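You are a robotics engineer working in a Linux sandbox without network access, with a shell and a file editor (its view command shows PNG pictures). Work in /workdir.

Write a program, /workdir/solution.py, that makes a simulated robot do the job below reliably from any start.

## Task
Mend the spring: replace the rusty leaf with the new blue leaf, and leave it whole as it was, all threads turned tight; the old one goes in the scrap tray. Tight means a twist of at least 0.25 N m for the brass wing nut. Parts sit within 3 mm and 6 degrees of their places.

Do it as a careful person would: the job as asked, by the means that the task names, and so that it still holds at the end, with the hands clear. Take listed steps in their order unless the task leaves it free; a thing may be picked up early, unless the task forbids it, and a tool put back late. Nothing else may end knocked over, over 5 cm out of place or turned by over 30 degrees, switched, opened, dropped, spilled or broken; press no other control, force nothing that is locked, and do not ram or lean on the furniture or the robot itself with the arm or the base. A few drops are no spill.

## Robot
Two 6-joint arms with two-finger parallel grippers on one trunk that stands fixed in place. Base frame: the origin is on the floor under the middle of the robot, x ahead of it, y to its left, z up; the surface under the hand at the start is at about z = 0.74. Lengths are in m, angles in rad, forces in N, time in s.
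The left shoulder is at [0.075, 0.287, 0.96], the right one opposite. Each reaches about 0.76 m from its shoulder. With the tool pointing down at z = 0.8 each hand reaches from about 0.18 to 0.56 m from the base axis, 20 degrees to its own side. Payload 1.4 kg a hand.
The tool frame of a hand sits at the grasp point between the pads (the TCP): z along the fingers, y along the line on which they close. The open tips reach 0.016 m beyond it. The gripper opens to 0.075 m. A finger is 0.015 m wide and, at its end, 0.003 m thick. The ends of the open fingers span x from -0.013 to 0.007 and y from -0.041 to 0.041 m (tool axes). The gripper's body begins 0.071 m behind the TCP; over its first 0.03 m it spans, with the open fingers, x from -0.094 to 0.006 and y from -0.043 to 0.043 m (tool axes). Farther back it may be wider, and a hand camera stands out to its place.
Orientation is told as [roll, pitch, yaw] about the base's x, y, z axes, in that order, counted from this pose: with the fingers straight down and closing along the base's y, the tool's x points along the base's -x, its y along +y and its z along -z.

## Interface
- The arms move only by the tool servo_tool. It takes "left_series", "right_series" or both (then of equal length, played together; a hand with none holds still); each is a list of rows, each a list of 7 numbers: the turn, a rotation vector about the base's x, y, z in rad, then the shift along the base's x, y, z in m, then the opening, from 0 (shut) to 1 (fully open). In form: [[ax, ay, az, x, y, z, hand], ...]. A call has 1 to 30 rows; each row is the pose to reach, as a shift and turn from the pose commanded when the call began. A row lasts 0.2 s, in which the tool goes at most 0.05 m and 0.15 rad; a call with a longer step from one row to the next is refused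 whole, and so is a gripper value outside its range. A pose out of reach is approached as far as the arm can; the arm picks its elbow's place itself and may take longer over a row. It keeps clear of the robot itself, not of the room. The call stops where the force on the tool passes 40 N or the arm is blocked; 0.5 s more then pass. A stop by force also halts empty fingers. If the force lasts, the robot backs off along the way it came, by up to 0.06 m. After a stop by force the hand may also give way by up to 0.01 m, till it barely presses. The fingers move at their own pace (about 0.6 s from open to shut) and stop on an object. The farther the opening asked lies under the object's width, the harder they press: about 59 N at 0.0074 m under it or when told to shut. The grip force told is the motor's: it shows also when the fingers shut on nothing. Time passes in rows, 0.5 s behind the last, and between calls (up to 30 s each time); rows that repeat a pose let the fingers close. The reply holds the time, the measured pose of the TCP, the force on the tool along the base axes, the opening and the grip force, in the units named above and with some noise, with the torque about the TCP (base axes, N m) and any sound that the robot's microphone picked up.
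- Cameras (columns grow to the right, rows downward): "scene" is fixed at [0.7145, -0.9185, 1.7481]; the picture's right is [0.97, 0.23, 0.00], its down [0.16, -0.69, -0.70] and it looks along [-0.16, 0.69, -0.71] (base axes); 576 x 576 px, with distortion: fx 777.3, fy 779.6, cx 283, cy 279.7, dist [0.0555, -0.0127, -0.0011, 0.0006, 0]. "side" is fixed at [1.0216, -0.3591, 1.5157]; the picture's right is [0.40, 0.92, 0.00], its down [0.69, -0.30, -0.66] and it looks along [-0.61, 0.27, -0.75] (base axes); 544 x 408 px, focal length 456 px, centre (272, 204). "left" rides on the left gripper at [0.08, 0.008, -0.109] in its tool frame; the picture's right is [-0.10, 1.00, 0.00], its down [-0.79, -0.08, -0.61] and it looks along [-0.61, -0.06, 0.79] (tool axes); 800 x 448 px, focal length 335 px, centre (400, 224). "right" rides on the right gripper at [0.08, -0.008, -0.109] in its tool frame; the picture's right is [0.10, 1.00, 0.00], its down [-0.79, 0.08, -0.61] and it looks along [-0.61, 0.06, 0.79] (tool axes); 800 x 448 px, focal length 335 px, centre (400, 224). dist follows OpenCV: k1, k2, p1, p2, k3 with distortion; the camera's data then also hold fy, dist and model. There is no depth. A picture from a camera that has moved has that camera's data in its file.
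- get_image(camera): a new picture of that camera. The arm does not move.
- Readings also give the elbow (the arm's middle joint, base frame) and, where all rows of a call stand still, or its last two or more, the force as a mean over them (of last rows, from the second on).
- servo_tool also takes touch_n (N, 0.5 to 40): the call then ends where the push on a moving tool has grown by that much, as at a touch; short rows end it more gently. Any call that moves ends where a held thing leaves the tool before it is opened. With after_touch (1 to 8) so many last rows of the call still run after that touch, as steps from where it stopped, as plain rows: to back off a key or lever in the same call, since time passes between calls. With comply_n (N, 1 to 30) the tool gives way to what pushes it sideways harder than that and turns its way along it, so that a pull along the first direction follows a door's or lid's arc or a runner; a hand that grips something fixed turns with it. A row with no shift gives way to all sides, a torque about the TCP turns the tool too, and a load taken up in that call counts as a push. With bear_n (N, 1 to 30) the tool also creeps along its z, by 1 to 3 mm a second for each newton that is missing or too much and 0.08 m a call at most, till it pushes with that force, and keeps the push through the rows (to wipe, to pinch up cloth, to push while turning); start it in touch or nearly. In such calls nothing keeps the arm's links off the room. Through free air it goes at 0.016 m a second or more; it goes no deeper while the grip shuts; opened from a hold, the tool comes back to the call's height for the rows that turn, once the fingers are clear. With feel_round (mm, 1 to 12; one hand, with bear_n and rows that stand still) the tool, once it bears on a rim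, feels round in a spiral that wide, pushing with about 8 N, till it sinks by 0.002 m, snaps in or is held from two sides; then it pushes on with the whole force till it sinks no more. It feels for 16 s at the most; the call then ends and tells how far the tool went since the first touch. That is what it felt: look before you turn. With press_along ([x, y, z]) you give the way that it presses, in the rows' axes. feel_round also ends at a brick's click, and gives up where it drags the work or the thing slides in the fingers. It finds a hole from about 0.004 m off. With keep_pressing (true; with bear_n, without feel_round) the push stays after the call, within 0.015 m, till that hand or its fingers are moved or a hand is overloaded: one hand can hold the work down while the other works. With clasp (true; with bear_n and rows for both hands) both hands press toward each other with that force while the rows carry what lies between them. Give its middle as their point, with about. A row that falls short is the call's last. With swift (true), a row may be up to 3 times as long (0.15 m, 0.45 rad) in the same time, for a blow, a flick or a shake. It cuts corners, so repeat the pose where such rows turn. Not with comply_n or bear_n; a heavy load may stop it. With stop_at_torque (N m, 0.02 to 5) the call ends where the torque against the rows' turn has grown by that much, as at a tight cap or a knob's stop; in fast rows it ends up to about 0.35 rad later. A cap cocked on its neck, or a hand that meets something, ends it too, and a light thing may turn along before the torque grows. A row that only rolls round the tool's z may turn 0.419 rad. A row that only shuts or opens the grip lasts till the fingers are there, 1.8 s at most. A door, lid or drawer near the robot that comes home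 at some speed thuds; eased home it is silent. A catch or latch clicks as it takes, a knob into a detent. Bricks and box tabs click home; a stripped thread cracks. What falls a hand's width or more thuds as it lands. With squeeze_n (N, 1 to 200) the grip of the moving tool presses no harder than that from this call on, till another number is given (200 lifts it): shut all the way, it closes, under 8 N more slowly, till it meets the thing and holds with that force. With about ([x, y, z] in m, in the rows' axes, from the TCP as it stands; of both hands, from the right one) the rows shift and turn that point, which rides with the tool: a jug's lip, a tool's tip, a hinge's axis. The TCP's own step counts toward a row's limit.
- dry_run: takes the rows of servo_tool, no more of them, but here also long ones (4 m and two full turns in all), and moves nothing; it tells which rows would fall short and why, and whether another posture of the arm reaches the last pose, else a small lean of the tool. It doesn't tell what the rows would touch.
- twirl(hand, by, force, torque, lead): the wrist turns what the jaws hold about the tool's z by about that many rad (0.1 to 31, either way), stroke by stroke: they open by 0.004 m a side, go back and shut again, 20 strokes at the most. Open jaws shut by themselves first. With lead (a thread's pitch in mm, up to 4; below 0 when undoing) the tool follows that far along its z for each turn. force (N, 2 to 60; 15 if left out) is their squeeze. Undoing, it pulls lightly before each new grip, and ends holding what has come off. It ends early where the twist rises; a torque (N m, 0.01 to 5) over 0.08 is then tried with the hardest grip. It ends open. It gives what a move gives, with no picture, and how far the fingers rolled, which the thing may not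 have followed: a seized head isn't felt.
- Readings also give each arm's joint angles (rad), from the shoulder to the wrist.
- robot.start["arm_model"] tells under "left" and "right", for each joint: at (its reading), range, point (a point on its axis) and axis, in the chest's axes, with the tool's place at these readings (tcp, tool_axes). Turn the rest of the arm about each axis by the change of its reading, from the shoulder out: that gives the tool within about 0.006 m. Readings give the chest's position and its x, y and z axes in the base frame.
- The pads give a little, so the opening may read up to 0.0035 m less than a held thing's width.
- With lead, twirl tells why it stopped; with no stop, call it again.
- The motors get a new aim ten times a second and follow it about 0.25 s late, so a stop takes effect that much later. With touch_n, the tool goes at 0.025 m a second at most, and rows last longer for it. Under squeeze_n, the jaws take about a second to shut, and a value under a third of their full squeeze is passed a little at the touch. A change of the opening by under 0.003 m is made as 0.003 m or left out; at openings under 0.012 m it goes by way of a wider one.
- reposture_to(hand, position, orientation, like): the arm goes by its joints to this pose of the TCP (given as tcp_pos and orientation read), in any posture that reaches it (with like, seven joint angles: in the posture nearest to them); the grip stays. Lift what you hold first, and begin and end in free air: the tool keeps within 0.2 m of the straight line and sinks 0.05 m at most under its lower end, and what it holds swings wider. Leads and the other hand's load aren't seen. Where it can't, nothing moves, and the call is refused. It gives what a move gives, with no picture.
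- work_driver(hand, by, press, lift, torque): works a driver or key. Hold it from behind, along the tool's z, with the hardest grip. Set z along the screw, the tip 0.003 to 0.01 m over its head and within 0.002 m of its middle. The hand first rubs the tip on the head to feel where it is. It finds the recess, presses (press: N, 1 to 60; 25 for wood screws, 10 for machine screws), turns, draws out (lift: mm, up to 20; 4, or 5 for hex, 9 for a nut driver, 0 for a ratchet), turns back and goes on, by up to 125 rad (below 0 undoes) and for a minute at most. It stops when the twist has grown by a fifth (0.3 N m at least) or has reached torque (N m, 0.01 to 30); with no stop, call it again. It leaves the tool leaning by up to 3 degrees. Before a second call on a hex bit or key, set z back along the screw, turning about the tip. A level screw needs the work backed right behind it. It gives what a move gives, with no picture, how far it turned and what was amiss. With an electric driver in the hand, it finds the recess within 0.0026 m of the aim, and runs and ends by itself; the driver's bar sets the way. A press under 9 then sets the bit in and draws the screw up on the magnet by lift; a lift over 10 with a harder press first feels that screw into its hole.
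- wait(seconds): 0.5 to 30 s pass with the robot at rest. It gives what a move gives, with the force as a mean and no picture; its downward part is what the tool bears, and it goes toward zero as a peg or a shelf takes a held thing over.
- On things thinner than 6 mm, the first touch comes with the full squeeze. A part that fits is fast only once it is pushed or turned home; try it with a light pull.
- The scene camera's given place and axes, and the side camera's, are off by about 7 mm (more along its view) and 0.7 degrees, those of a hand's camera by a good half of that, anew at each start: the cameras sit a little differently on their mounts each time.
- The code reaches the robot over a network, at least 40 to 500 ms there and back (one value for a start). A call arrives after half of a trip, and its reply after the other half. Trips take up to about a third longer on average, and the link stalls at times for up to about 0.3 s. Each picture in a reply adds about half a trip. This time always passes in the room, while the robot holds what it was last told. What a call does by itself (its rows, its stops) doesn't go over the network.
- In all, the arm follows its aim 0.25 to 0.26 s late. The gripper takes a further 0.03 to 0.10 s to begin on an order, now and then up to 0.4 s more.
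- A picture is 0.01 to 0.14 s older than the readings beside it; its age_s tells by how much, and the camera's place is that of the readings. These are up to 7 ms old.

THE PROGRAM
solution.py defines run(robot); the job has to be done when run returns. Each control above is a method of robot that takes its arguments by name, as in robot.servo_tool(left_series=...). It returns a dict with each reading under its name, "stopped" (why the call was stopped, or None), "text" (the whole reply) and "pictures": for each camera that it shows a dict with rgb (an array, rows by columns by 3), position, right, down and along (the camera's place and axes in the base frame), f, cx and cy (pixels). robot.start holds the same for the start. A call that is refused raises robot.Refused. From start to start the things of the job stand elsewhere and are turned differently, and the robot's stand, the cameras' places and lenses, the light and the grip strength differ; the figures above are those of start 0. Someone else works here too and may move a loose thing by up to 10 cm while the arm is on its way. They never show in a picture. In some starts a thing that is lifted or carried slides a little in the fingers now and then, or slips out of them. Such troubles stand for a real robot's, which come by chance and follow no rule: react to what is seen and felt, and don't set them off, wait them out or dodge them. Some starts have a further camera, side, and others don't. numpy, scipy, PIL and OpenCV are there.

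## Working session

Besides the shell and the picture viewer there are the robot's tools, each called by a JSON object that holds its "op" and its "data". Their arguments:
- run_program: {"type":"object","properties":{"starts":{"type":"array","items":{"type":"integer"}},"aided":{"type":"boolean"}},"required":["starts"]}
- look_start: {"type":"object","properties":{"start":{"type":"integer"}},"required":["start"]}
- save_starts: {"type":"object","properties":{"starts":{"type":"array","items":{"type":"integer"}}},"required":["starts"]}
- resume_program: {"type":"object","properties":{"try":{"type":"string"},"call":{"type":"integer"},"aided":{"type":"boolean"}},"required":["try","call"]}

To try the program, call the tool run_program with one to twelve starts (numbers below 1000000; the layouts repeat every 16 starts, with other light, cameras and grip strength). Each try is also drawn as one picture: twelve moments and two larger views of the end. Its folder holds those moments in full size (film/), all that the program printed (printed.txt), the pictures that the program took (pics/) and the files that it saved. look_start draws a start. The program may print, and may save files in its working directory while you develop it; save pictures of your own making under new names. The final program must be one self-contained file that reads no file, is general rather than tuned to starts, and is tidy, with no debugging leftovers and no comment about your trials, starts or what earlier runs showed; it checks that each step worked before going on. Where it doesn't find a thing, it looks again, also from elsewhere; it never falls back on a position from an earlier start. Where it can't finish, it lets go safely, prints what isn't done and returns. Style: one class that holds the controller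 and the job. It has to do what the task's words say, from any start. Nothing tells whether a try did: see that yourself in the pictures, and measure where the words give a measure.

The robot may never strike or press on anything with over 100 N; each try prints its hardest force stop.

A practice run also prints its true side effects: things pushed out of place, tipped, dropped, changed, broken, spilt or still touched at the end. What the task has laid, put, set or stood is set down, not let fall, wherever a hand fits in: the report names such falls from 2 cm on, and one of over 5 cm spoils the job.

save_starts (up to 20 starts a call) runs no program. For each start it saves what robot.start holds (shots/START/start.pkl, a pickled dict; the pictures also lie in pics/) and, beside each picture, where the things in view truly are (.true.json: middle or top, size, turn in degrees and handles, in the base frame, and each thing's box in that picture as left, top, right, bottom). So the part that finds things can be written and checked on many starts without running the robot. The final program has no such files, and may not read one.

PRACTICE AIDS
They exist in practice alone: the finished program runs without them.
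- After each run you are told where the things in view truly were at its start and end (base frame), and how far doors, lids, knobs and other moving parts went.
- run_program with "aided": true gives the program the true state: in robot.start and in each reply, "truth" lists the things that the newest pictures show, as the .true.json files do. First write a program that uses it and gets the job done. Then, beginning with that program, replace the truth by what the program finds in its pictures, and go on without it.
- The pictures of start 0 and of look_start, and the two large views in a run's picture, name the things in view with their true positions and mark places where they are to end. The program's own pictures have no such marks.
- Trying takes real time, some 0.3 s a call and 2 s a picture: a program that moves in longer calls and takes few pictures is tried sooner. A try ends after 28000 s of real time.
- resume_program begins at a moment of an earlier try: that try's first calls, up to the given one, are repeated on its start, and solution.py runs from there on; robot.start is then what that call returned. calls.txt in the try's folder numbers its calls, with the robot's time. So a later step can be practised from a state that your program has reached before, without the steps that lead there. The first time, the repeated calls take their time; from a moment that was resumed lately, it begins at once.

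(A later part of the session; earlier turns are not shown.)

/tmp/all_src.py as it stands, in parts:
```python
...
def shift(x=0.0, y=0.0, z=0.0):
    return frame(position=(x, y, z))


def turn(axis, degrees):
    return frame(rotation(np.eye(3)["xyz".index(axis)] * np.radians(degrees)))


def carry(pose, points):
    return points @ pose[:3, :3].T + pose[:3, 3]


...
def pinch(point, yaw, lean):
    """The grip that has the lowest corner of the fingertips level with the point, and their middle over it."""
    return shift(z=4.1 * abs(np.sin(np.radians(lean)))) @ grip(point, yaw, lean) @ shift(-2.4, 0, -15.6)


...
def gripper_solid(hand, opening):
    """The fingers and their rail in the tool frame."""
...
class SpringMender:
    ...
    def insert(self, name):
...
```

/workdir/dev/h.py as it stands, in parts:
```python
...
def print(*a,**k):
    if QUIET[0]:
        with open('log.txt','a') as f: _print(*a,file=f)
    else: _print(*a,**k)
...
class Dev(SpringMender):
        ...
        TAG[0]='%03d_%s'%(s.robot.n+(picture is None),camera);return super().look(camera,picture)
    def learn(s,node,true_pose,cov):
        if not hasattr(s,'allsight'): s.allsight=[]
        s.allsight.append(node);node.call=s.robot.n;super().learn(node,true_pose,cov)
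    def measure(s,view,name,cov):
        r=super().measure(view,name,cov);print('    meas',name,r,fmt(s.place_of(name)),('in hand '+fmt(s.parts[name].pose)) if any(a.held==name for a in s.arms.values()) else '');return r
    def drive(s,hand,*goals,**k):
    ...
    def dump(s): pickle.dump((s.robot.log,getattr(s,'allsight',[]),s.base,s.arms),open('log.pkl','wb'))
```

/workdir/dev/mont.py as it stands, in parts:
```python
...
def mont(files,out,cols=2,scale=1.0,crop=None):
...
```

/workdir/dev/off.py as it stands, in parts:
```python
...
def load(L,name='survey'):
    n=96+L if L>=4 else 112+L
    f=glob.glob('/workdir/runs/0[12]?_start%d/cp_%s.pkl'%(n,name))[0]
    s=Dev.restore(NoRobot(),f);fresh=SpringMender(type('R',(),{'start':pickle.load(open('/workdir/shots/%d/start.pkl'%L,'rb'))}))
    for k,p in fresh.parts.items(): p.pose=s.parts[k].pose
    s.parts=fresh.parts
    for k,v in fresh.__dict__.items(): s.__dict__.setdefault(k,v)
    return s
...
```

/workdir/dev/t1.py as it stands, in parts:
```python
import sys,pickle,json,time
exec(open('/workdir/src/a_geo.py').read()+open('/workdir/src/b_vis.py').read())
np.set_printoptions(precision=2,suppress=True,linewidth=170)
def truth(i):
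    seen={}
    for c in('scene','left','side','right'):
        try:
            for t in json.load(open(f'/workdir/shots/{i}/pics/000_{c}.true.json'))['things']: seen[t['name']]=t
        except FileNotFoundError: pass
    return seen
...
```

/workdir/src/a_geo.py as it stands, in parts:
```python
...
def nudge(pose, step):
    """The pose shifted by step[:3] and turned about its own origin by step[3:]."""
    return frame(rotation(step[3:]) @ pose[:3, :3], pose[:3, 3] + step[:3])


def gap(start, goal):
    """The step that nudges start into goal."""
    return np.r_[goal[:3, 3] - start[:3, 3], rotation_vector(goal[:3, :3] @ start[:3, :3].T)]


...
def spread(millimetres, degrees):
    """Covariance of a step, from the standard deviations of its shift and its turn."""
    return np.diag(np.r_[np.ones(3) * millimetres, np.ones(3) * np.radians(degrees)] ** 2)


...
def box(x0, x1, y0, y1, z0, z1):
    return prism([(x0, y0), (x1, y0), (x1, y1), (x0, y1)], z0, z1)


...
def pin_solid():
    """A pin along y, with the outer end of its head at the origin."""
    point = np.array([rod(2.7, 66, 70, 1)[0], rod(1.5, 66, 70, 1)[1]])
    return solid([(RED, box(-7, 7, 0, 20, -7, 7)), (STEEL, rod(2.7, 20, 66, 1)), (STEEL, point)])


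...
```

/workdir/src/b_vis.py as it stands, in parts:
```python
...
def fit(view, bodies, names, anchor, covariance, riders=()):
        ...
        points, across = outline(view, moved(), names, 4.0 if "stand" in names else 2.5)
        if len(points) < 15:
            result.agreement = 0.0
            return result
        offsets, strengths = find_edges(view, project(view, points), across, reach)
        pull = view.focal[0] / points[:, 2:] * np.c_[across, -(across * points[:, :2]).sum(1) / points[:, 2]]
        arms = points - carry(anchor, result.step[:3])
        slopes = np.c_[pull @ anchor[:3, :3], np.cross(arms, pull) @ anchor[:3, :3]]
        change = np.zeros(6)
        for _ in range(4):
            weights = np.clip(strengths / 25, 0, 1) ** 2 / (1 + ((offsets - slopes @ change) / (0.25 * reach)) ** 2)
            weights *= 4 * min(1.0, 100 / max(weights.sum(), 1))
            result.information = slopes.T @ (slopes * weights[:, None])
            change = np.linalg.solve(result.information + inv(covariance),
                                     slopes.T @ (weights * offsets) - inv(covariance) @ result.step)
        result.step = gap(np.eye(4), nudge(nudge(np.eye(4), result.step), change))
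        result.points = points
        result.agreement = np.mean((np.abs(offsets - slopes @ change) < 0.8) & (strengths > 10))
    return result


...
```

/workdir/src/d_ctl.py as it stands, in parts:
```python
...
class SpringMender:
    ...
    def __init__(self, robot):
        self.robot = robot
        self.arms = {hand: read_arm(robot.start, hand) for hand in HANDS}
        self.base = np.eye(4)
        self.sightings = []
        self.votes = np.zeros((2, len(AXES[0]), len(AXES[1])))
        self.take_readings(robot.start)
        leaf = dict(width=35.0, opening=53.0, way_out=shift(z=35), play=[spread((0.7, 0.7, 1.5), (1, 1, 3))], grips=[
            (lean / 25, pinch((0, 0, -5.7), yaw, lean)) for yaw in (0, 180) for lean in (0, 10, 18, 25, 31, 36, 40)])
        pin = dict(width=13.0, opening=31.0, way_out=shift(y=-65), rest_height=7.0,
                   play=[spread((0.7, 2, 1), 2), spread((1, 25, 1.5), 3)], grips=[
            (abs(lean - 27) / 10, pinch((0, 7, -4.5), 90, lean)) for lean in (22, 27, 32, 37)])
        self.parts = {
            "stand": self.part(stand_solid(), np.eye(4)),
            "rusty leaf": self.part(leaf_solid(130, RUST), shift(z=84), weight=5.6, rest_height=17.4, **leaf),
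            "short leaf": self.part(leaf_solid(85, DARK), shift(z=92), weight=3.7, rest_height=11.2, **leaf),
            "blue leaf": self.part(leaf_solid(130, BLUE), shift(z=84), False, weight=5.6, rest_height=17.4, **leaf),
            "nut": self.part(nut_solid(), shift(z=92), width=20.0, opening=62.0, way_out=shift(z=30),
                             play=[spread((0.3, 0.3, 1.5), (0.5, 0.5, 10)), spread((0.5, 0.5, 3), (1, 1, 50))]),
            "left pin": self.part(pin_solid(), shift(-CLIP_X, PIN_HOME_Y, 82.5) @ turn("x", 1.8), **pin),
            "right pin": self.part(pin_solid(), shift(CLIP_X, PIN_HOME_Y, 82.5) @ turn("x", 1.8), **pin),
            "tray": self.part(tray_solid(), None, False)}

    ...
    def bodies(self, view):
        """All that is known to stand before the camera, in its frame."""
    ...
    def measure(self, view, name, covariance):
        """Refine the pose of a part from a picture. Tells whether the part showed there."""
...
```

```bash
cd /workdir; python - <<'E'
import cv2,numpy as np,sys
sys.path.insert(0,'dev');from mont import mont
import glob
ims=[]
for f in ['runs/021_start4/ov_031_left.jpg','runs/021_start4/ov_044_left.jpg','runs/021_start4/ov_036_left.jpg','runs/021_start4/ov_041_left.jpg']:
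    im=cv2.imread(f);ims.append(im[150:550,600:1000])
for f in ['031','044','036','041']:
    g=glob.glob('runs/021_start4/pics/*left.png');print(sorted(g)[-8:]);break
mont(ims,'view/a.png',4,1.2)
E
```

```text
['runs/021_start4/pics/016_left.png', 'runs/021_start4/pics/020_left.png', 'runs/021_start4/pics/022_left.png', 'runs/021_start4/pics/037_left.png', 'runs/021_start4/pics/040_left.png', 'runs/021_start4/pics/047_left.png', 'runs/021_start4/pics/053_left.png', 'runs/021_start4/pics/057_left.png']
```

View /workdir/view/a.png

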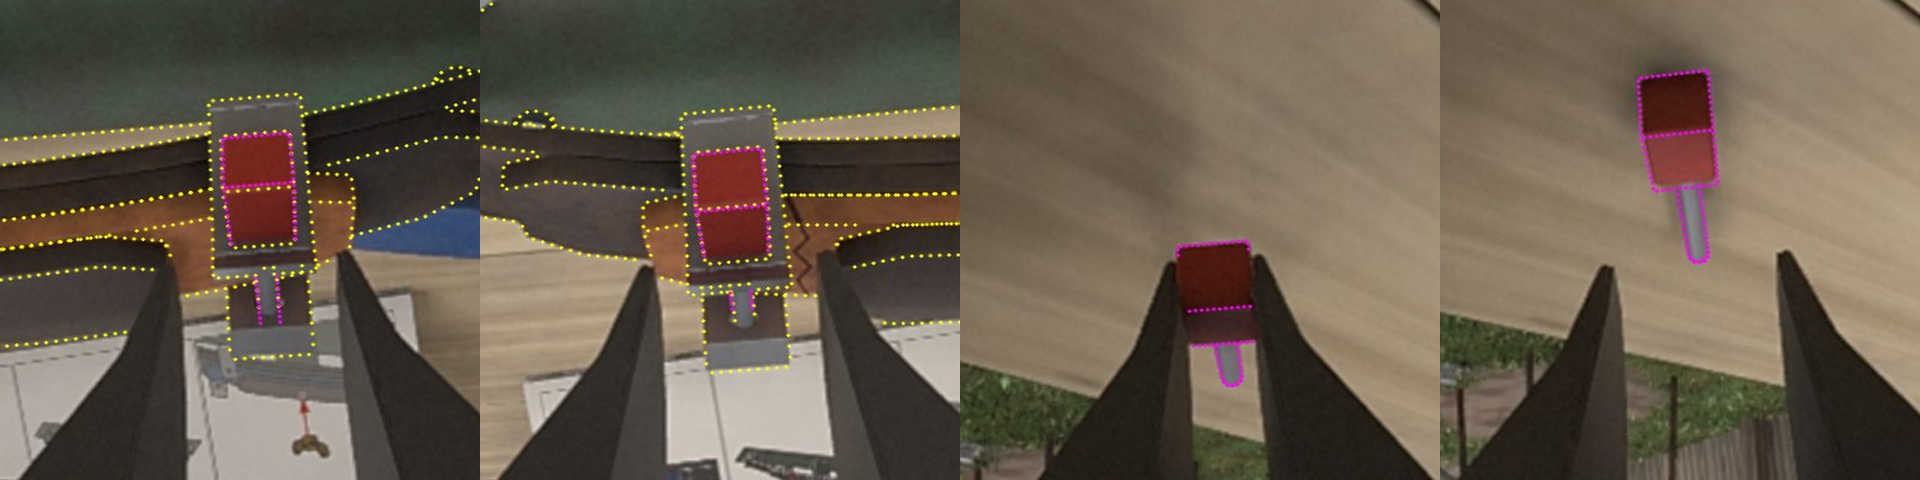

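```bash
cd /workdir; python - <<'E'
import json
for t in json.load(open('shots/0/pics/000_left.true.json'))['things']: print(t)
E
cat > dev/o5.py <<'E'
from off import *
import h
def pic(run,k,cam):
    j=json.load(open(f'{run}/pics/{k}_{cam}.json'));j['rgb']=cv2.imread(f'{run}/pics/{k}_{cam}.png')[:,:,::-1];return j
print(json.load(open('/workdir/runs/021_start4/pics/040_left.json')))
E
cd dev; python o5.py; ls ../runs/021_start4/pics/ | tr '\n' ' '
```

```text
{'name': 'long black leaf', 'centre': [0.47, 0.046, 0.804], 'size': [0.33, 0.035, 0.025], 'yaw': -45.0, 'tilt': 0, 'foot_top_z': [0.791, 0.816], 'box': [315, 172, 447, 294]}
{'name': 'blue leaf', 'centre': [0.281, 0.096, 0.749], 'size': [0.26, 0.035, 0.017], 'yaw': -50.0, 'tilt': 0, 'foot_top_z': [0.74, 0.757], 'box': [291, 0, 474, 186]}
{'name': 'short black leaf', 'centre': [0.47, 0.046, 0.826], 'size': [0.17, 0.035, 0.011], 'yaw': -45.0, 'tilt': 0, 'foot_top_z': [0.821, 0.832], 'box': [314, 234, 401, 328]}
{'name': 'red clip pin', 'centre': [0.389, 0.118, 0.824], 'size': [0.014, 0.014, 0.07], 'yaw': -45.0, 'tilt': 92, 'foot_top_z': [0.816, 0.832], 'box': [373, 199, 421, 239]}
{'name': 'red clip pin', 'centre': [0.542, -0.035, 0.824], 'size': [0.014, 0.014, 0.07], 'yaw': -45.0, 'tilt': 92, 'foot_top_z': [0.816, 0.832]}
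{'name': 'brass wing nut', 'centre': [0.47, 0.046, 0.844], 'size': [0.049, 0.021, 0.025], 'yaw': -45.0, 'tilt': 0, 'foot_top_z': [0.832, 0.857], 'box': [331, 282, 360, 316]}
{'name': 'rusty leaf', 'centre': [0.47, 0.046, 0.815], 'size': [0.26, 0.035, 0.017], 'yaw': -45.0, 'tilt': 0, 'foot_top_z': [0.807, 0.824], 'box': [314, 201, 427, 329]}
{'name': 'scrap', 'top': [0.566, -0.24, 0.744], 'size': [0.304, 0.094], 'yaw': -45.0}
{'name': 'scrap tray', 'centre': [0.566, -0.24, 0.752], 'size': [0.31, 0.1, 0.025], 'yaw': -45.0, 'tilt': 0, 'foot_top_z': [0.74, 0.765], 'box': [104, 229, 244, 377]}
{'position': [0.2469, 0.1867, 0.9162], 'right': [-0.6783, 0.7339, 0.0362], 'down': [0.3255, 0.2559, 0.9103], 'along': [0.6588, 0.6293, -0.4125], 'f': 335.0, 'cx': 400.0, 'cy': 224.0, 'age_s': 0.073}
000_left.json 000_left.png 000_right.json 000_right.png 000_scene.json 000_scene.png 000_side.json 000_side.png 004_left.json 004_left.png 007_left.json 007_left.png 011_left.json 011_left.png 014_scene.json 014_scene.png 015_right.json 015_right.png 016_left.json 016_left.png 017_side.json 017_side.png 020_left.json 020_left.png 022_left.json 022_left.png 037_left.json 037_left.png 040_left.json 040_left.png 047_left.json 047_left.png 053_left.json 053_left.png 057_left.json 057_left.png 
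```

```bash
cd /workdir/dev; cat > o6.py <<'E'
from off import *
g=gripper_solid('left',13)
pts=g.points
E=np.vstack([np.linspace(g.corners[i],g.corners[j],30) for i,j,_,_ in g.edges])
home=shift(-108,-41.2,82.5)@turn('x',1.8)
for y in (4,5.5,7):
  out=[]
  for lean in (22,27,32,37):
    P=carry(home@pinch((0,y,-4.5),90,lean),E);P=P[abs(P[:,0]+108)<11.5]
    lim=np.where(P[:,2]<88.8,-21.1,-21.1-(P[:,2]-88.8)*2.5/8.2)
    m=P[:,2]<98
    Q=carry(pinch((0,y,-4.5),90,lean),E[abs(abs(E[:,1])-6.5)<1]);Q=Q[Q[:,2]<7]
    out.append('%d: %.1f (pad y %.1f..%.1f)'%(lean,(lim-P[:,1])[m].min(),Q[:,1].min(),Q[:,1].max()))
  print(y,*out)
E
python o6.py
```

```text
4 22: 5.0 (pad y -4.4..10.4) 27: 6.9 (pad y -5.4..9.4) 32: 8.4 (pad y -6.4..8.3) 37: 9.9 (pad y -7.8..7.5)
5.5 22: 3.4 (pad y -2.9..11.9) 27: 5.3 (pad y -3.9..10.9) 32: 6.9 (pad y -4.9..9.8) 37: 8.4 (pad y -6.3..9.0)
7 22: 1.9 (pad y -1.4..13.4) 27: 3.8 (pad y -2.4..12.4) 32: 5.4 (pad y -3.4..11.3) 37: 6.9 (pad y -4.8..10.5)
```

```bash
cd /workdir; python - <<'E'
s=open('src/b_vis.py').read()
old=s[s.index("        change = np.zeros(6)\n"):s.index("        result.step = gap(np.eye(4), nudge(nudge(")]
s=s.replace(old,'''        change = np.zeros(6)
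        for _ in range(4):
            weights = np.clip(strengths / 25, 0, 1) ** 2 / (1 + ((offsets - slopes @ change) / (0.25 * reach)) ** 2)
            weights *= 4 * min(1.0, 100 / max(weights.sum(), 1))
            # Blur moves all edges a little inward or outward, which must not be taken for distance.
            centred = slopes - weights @ slopes / (weights.sum() + 5)
            result.information = centred.T @ (slopes * weights[:, None])
            change = np.linalg.solve(result.information + inv(covariance),
                                     centred.T @ (weights * offsets) - inv(covariance) @ result.step)
''')
open('src/b_vis.py','w').write(s)
s=open('src/a_geo.py').read()
s=s.replace("box(-7, 7, 0, 20, -7, 7)","box(-6.8, 6.8, 0, 20, -6.8, 6.8)")
open('src/a_geo.py','w').write(s)
s=open('src/d_ctl.py').read()
s=s.replace("(abs(lean - 27) / 10, pinch((0, 7, -4.5), 90, lean)) for lean in (22, 27, 32, 37)","(abs(lean - 30) / 10, pinch((0, 6, -4.5), 90, lean)) for lean in (25, 30, 35, 40)")
s=s.replace("play=[spread((0.7, 2, 1), 2), spread((1, 25, 1.5), 3)]","play=[spread((0.5, 2, 0.4), (0.7, 3, 1)), spread((1, 25, 1), 3)]")
open('src/d_ctl.py','w').write(s)
E
cat >> dev/h.py <<'E'
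E
python - <<'E'
s=open('/workdir/dev/h.py').read()
s=s.replace("""        r=super().measure(view,name,cov);print(""","""        if QUIET[0]: pickle.dump(({k:v for k,v in vars(view).items() if k not in('maps','shade','ov')},s.bodies(view),name,cov),open('m_%s_%s.pkl'%(view.tag,name.replace(' ','')),'wb'))
        r=super().measure(view,name,cov);print(""")
s=s.replace("""    def learn(s,""","""    def truth(s):
        T=s.robot.last.get('truth',[]) if hasattr(s.robot,'last') else []
        return T
    def learn(s,""")
open('/workdir/dev/h.py','w').write(s)
E
```

```text
(no output)
```

{"op": "run_program", "data": {"starts": [0,4,11,3], "aided": true}}

```text
start 0: the program ran to its end; ended at 444 s after 165 calls; force stops 0; side effects: sp nut is still touched; picture: runs/022_start0/film.png
truly, at the start (base frame, m): long black leaf middle [0.47, 0.046, 0.804], turned -45.0 degrees; blue leaf middle [0.281, 0.096, 0.749], turned -50.0 degrees; short black leaf middle [0.47, 0.046, 0.826], turned -45.0 degrees; red clip pin middle [0.389, 0.118, 0.824], turned -45.0 degrees; red clip pin middle [0.542, -0.035, 0.824], turned -45.0 degrees; brass wing nut middle [0.47, 0.046, 0.844], turned -45.0 degrees; rusty leaf middle [0.47, 0.046, 0.815], turned -45.0 degrees; scrap top [0.566, -0.24, 0.744], turned -45.0 degrees; scrap tray middle [0.566, -0.24, 0.752], turned -45.0 degrees
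truly, at the end (base frame, m): long black leaf middle [0.47, 0.046, 0.804], turned -45.0 degrees; blue leaf middle [0.281, 0.096, 0.749], turned -50.0 degrees; short black leaf middle [0.47, 0.046, 0.826], turned -45.0 degrees; red clip pin middle [0.392, -0.056, 0.747], turned -135.0 degrees; red clip pin middle [0.448, -0.036, 0.747], turned -120.0 degrees; brass wing nut middle [0.467, 0.05, 0.903], turned 52.0 degrees; rusty leaf middle [0.47, 0.046, 0.815], turned -45.0 degrees; scrap top [0.566, -0.24, 0.744], turned -45.0 degrees; leaflet middle [0.69, 0.267, 0.873], turned -39.0 degrees; scrap tray middle [0.566, -0.24, 0.752], turned -45.0 degrees
0:#13/56s/18cpu 1:#13/18s/12cpu 2:#25/25s/4cpu 3:#37/20s/4cpu FAILED at call 165 TypeError("'NoneType' object is not subscriptable")

start 4: the program ran to its end; ended at 708 s after 303 calls; force stops 0; side effects: none; picture: runs/022_start4/film.png
truly, at the start (base frame, m): long black leaf middle [0.435, 0.223, 0.804], turned -45.0 degrees; blue leaf middle [0.305, 0.289, 0.749], turned -139.0 degrees; short black leaf middle [0.435, 0.223, 0.826], turned -45.0 degrees; red clip pin middle [0.354, 0.294, 0.824], turned -45.0 degrees; red clip pin middle [0.507, 0.142, 0.824], turned -45.0 degrees; brass wing nut middle [0.435, 0.223, 0.844], turned -45.0 degrees; rusty leaf middle [0.435, 0.223, 0.815], turned -45.0 degrees; scrap top [0.53, -0.064, 0.744], turned -45.0 degrees; scrap tray middle [0.53, -0.064, 0.752], turned -45.0 degrees; leaflet middle [0.662, 0.426, 0.873], turned -35.0 degrees
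truly, at the end (base frame, m): long black leaf middle [0.435, 0.223, 0.804], turned -45.0 degrees; blue leaf middle [0.436, 0.223, 0.815], turned 135.0 degrees; short black leaf middle [0.349, 0.156, 0.746], turned -45.0 degrees; red clip pin middle [0.265, 0.144, 0.747], turned -180.0 degrees; red clip pin middle [0.567, 0.236, 0.747], turned -120.0 degrees; brass wing nut middle [0.488, 0.319, 0.752], turned -44.0 degrees; rusty leaf middle [0.522, -0.057, 0.753], turned -44.0 degrees; scrap top [0.53, -0.064, 0.744], turned -45.0 degrees; leaflet middle [0.662, 0.426, 0.873], turned -35.0 degrees; scrap tray middle [0.53, -0.064, 0.752], turned -45.0 degrees
0:#13/53s/18cpu 1:#31/53s/21cpu 2:#44/22s/3cpu 3:#56/21s/5cpu 4:#176/196s/29cpu 5:#195/20s/4cpu 6:#209/18s/3cpu FAILED at call 303 RuntimeError("the blue leaf doesn't sit in its place")

start 11: the program ran to its end; ended at 599 s after 263 calls; force stops 0; side effects: sp mid is still touched; picture: runs/022_start11/film.png
truly, at the start (base frame, m): long black leaf middle [0.4, 0.258, 0.804], turned -45.0 degrees; blue leaf middle [0.169, 0.404, 0.749], turned -62.0 degrees; short black leaf middle [0.4, 0.258, 0.826], turned -45.0 degrees; red clip pin middle [0.318, 0.33, 0.824], turned -45.0 degrees; red clip pin middle [0.471, 0.177, 0.824], turned -45.0 degrees; brass wing nut middle [0.4, 0.258, 0.844], turned -45.0 degrees; rusty leaf middle [0.4, 0.258, 0.815], turned -45.0 degrees; scrap top [0.422, 0.081, 0.744], turned -43.0 degrees; leaflet middle [0.491, 0.47, 0.873], turned -65.0 degrees; scrap tray middle [0.422, 0.081, 0.752], turned -43.0 degrees
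truly, at the end (base frame, m): long black leaf middle [0.4, 0.258, 0.804], turned -45.0 degrees; blue leaf middle [0.406, 0.256, 0.845], turned 135.0 degrees; short black leaf middle [0.235, 0.251, 0.746], turned -75.0 degrees; red clip pin middle [0.318, 0.053, 0.747], turned -135.0 degrees; red clip pin middle [0.397, -0.024, 0.747], turned -135.0 degrees; brass wing nut middle [0.2, 0.488, 0.752], turned 120.0 degrees; rusty leaf middle [0.408, 0.092, 0.753], turned -46.0 degrees; scrap top [0.422, 0.081, 0.744], turned -42.0 degrees; scrap tray middle [0.422, 0.081, 0.752], turned -42.0 degrees; leaflet middle [0.492, 0.471, 0.873], turned -65.0 degrees
0:#13/49s/18cpu 1:#27/55s/18cpu 2:#39/21s/4cpu 3:#52/18s/3cpu 4:#172/186s/28cpu 5:#185/18s/4cpu 6:#198/18s/4cpu FAILED at call 263 RuntimeError('the blue leaf is not where it was in the hand')

start 3: the program ran to its end; ended at 433 s after 176 calls; force stops 0; side effects: none; picture: runs/022_start3/film.png
truly, at the start (base frame, m): long black leaf middle [0.47, 0.258, 0.804], turned -45.0 degrees; blue leaf middle [0.209, 0.439, 0.749], turned -51.0 degrees; short black leaf middle [0.47, 0.258, 0.826], turned -45.0 degrees; red clip pin middle [0.389, 0.33, 0.824], turned -45.0 degrees; red clip pin middle [0.542, 0.177, 0.824], turned -45.0 degrees; brass wing nut middle [0.47, 0.258, 0.844], turned -45.0 degrees; rusty leaf middle [0.47, 0.258, 0.815], turned -45.0 degrees; scrap top [0.566, -0.028, 0.744], turned -45.0 degrees; scrap tray middle [0.566, -0.028, 0.752], turned -45.0 degrees; leaflet middle [0.561, 0.487, 0.873], turned -66.0 degrees
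truly, at the end (base frame, m): long black leaf middle [0.47, 0.258, 0.804], turned -45.0 degrees; blue leaf middle [0.209, 0.439, 0.749], turned -51.0 degrees; short black leaf middle [0.384, 0.192, 0.746], turned -45.0 degrees; red clip pin middle [0.277, 0.264, 0.747], turned -165.0 degrees; red clip pin middle [0.381, 0.075, 0.747], turned -165.0 degrees; brass wing nut middle [0.344, 0.151, 0.752], turned -32.0 degrees; rusty leaf middle [0.47, 0.258, 0.815], turned -45.0 degrees; scrap top [0.566, -0.028, 0.744], turned -45.0 degrees; scrap tray middle [0.566, -0.028, 0.752], turned -45.0 degrees; leaflet middle [0.561, 0.487, 0.873], turned -66.0 degrees
0:#13/48s/17cpu 1:#13/19s/9cpu 2:#25/23s/5cpu 3:#38/20s/3cpu 4:#159/195s/30cpu FAILED at call 176 RuntimeError('the short leaf is not where it was')
```

```bash
cd /workdir; cat > dev/lg.sh <<'E'
# lg.sh RUN FROM TO : log between two calls, compact
awk -v a=$2 -v b=$3 '/^  #/{n=substr($1,2)+0} /^    fit [0-9]/{n=substr($2,1,3)+0} n>=a&&n<=b' /workdir/runs/$1/log.txt | grep -v "^  File\|\^\^\|~~" | sed 's/^ *//;s/_left//;s/  */ /g;s/score /s/;s/agree /a/;s/ [0-9.]*s$//' | cut -c1-150
E
sh dev/lg.sh 022_start0 38 66; echo ...; sh dev/lg.sh 022_start0 140 170
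```

```text
#38 t118 r -> (147 -445 268) off [-1.5 -0.5 -0.2 | -0.07 -0.19 -0.27] F [ 1. -0. -0.] M [-0.02 -0.03 -0.05] w 30.9 
#39 t123 l -> (-2 0 135) off [3.0 -0.7 1.8 | -0.14 -0.34 0.04] F [-1. -0. 1.] M [0.01 0.04 0.02] w 62.0 
fit 040 stand n 721 s0.86 a0.92 [1.1 -4.1 0.3 | -0.21 -0.74 -0.20]
fit 040 nut n 160 s0.94 a0.82 [0.2 0.1 -0.3 | 0.52 0.85 0.16]
meas nut True (0.2 0.1 91.7 | 0.5 0.8 0.2) 
#41 t126 l -> (-1 -0 111) off [-0.9 -0.4 0.3 | -0.29 0.21 -0.26] F [1. 0. 1.] M [-0.06 0.01 -0.02] w 62.0 
#42 open left 0 -> 19.8 f 59
#43 t131 l -> (0 -2 112) off [1.4 -3.6 -2.1 | -1.02 -0.23 -0.11] F [ 3. -0. -1.] M [-0.19 -0.19 -0.09] w 19.8 
#44 open left 62 -> 61.6 f 0
#46 t141 l -> (-0 2 136) off [-3.3 0.4 -7.4 | -0.04 0.73 -0.07] F [4. 1. 1.] M [0.03 0.04 0.04] w 61.6 
#47 t142 l -> (-0 2 136) off [-1.0 -0.0 -0.9 | 0.14 0.31 -0.02] F [ 1. 1. -0.] M [ 0.04 -0.01 0.03] w 61.6 
fit 048 stand n 1625 s0.79 a0.74 [3.0 -0.2 0.6 | -0.73 -1.13 0.19]
fit 048 nut n 151 s0.95 a0.84 [-0.1 0.5 -3.2 | -0.10 -0.98 -0.52]
meas nut True (0.8 -3.0 89.6 | -0.1 -0.1 99.4) 
#49 t146 l -> (-1 1 109) off [0.3 0.6 0.5 | 0.19 -0.30 -0.00] F [2. 0. 2.] M [0.02 0.11 0.05] w 61.6 
#50 open left 0 -> 19.8 f 59
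#51 t154 l -> (0 -2 111) off [0.9 -4.1 0.2 | -0.93 -0.33 -0.16] F [-7. -0. -0.] M [-0.14 -0.44 -0.08] w 19.8 
#52 open left 62 -> 61.9 f 0
#54 t164 l -> (-0 2 134) off [-1.2 -0.6 -3.0 | -0.13 0.63 -0.03] F [ 3. -1. 1.] M [0.02 0.03 0.06] w 61.9 
fit 055 stand n 1610 s0.81 a0.71 [0.6 0.7 0.2 | 0.04 0.04 -0.02]
fit 055 nut n 154 s0.94 a0.84 [0.2 0.3 -0.4 | -0.03 0.42 -0.34]
meas nut True (0.3 -2.8 90.6 | 0.1 0.1 -80.6) 
#56 t168 l -> (0 1 110) off [1.6 -0.3 3.5 | -0.23 -0.52 -0.04] F [2. 0. 1.] M [-0.04 0.04 0.03] w 61.9 
#57 t169 l -> (0 1 110) off [0.7 -0.2 1.8 | -0.19 -0.29 0.01] F [ 2. -0. 1.] M [-0.06 0.05 -0.01] w 61.9 
#58 t171 l -> (0 1 110) off [0.1 -0.4 1.2 | 0.13 -0.03 -0.09] F [0. 0. 2.] M [-0.06 0.01 -0.02] w 61.9 
#59 open left 0 -> 19.9 f 60
#60 t178 l -> (0 -2 112) off [1.2 -4.3 0.7 | -0.96 -0.20 -0.13] F [-7. -1. -0.] M [-0. -0.5 -0.03] w 19.9 
#61 open left 62 -> 62.1 f 0
#63 t188 l -> (-0 2 136) off [-1.1 1.1 -3.9 | -0.03 0.35 0.05] F [4. 1. 0.] M [0.04 0.08 0.03] w 62.1 
#64 t190 l -> (-0 2 136) off [-0.4 0.2 -3.1 | -0.00 0.19 -0.02] F [ 4. 1. -0.] M [ 0.04 -0. 0.01] w 62.1 
fit 065 stand n 1615 s0.81 a0.73 [-0.0 -0.6 0.4 | -0.09 -0.14 0.05]
fit 065 nut n 167 s0.94 a0.80 [0.0 0.6 -0.3 | -0.18 -1.04 -1.15]
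meas nut True (0.7 -2.3 92.0 | -0.1 -0.5 98.5) 
#66 t193 l -> (-1 1 111) off [0.5 1.2 1.4 | -0.22 -0.10 0.06] F [4. 1. 1.] M [-0.08 0.03 0.03] w 62.1 
...
#140 t379 l -> (-0 1 118) off [-0.2 0.2 -2.8 | -0.02 0.11 -0.09] F [7. 2. 0.] M [0.02 0.09 0.04] w 62.4 
#141 open left 0 -> 19.8 f 59
#142 t387 l -> (0 -2 120) off [1.2 -4.0 -1.6 | -0.93 -0.44 -0.30] F [-5. -0. -3.] M [-0.21 -0.06 -0.08] w 19.8 
#143 t389 l -> (0 -2 143) off [0.3 -3.6 -22.5 | -1.21 1.02 0.44] F [ -9. -2. -12.] M [-0.04 -0.69 -0.06] w 19.9 
#144 t391 l -> (0 -2 118) off [2.0 -3.3 1.2 | -0.75 -0.47 0.18] F [10. 1. 2.] M [-0.15 0.17 0.09] w 19.8 
#145 open left 62 -> 62.1 f 0
#147 t401 l -> (-0 2 145) off [0.4 0.4 0.7 | -0.11 0.22 0.10] F [6. 1. 1.] M [0.06 0.06 0.01] w 62.1 
fit 148 stand n 1522 s0.81 a0.73 [-0.1 0.9 0.1 | 0.01 -0.11 0.07]
fit 148 nut n 150 s0.94 a0.78 [0.3 0.9 -4.7 | -0.10 -0.53 -0.20]
meas nut True (1.0 -3.4 96.7 | -0.5 0.0 97.7) 
#149 t404 l -> (-1 2 116) off [1.3 -1.0 -0.6 | -0.24 -0.41 -0.08] F [ 6. 2. -0.] M [-0.08 0.02 0. ] w 62.1 
#150 open left 0 -> 19.8 f 59
#151 t412 l -> (0 -2 118) off [1.0 -4.1 -1.1 | -0.63 -0.34 -0.32] F [-5. -0. -0.] M [-0.1 -0.26 -0.08] w 19.8 
#152 open left 62 -> 61.7 f 0
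#154 t422 l -> (-0 2 141) off [-0.1 -0.1 0.4 | 0.11 -0.09 0.17] F [4. 1. 1.] M [0.01 0.04 0.04] w 61.7 
fit 155 stand n 1536 s0.82 a0.71 [0.6 0.3 0.1 | 0.12 0.12 -0.04]
fit 155 nut n 131 s0.96 a0.79 [0.1 0.7 1.0 | -0.35 1.46 -0.53]
meas nut True (0.1 -1.6 99.0 | -0.4 1.1 -82.9) 
#156 t425 l -> (1 1 118) off [1.6 -0.8 1.8 | -0.03 -0.36 -0.16] F [5. 2. 1.] M [-0.08 0.06 0.03] w 61.7 
#157 t427 l -> (1 1 118) off [-2.1 -0.4 -3.8 | -0.10 0.29 -0.15] F [-9. -2. -1.] M [-0.05 -0.06 0. ] w 61.7 
#158 t428 l -> (1 1 118) off [-1.4 -0.0 -1.1 | -0.10 0.24 -0.14] F [-4. -1. -1.] M [-0.01 -0.05 0.04] w 61.7 
#159 t430 l -> (1 1 118) off [2.6 0.3 3.0 | 0.14 -0.56 0.17] F [1. 0. 1.] M [-0.05 0.01 -0.08] w 61.7 
#160 t431 l -> (1 1 118) off [-0.4 0.0 -0.2 | -0.05 0.08 0.13] F [2. 1. 1.] M [-0.03 0.01 0. ] w 61.7 
#161 open left 0 -> 19.8 f 59
#162 t439 l -> (0 -2 120) off [1.5 -3.0 1.2 | -0.34 -0.29 -0.23] F [ 2. -0. 0.] M [-0.05 -0.03 -0.05] w 19.8 
#163 t441 l -> (0 -2 143) off [-2.2 -1.4 -3.8 | -0.03 0.60 0.30] F [ 2. -0. -1.] M [-0.06 -0.06 0.02] w 19.8 
#164 t444 l -> (-2 -3 169) off [-1.1 -0.6 0.0 | -0.03 -0.07 0.11] F [-4. 0. -2.] M [-0.01 -0.03 -0.01] w 19.8 
fit 165 stand n 1332 s0.87 a0.85 [2.1 -1.6 1.1 | 0.84 -0.67 -0.05]
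fit 165 nut n 118 s0.97 a0.87 [0.5 0.8 0.7 | 0.28 2.02 -0.89]
meas nut True (-6.1 1.8 149.6 | 1.4 2.4 97.2) in hand (0.8 -0.1 18.7 | 179.3 -16.7 -176.6)
Traceback (most recent call last):
step();s.checkpoint(str(k+1));_print('%d:#%d/%ds/%dcpu'%(k,s.robot.n,time.time()-t,time.process_time()-c),end=' ')
self.lay(hand, self.plan_aside("nut")[2])
TypeError: 'NoneType' object is not subscriptable
```

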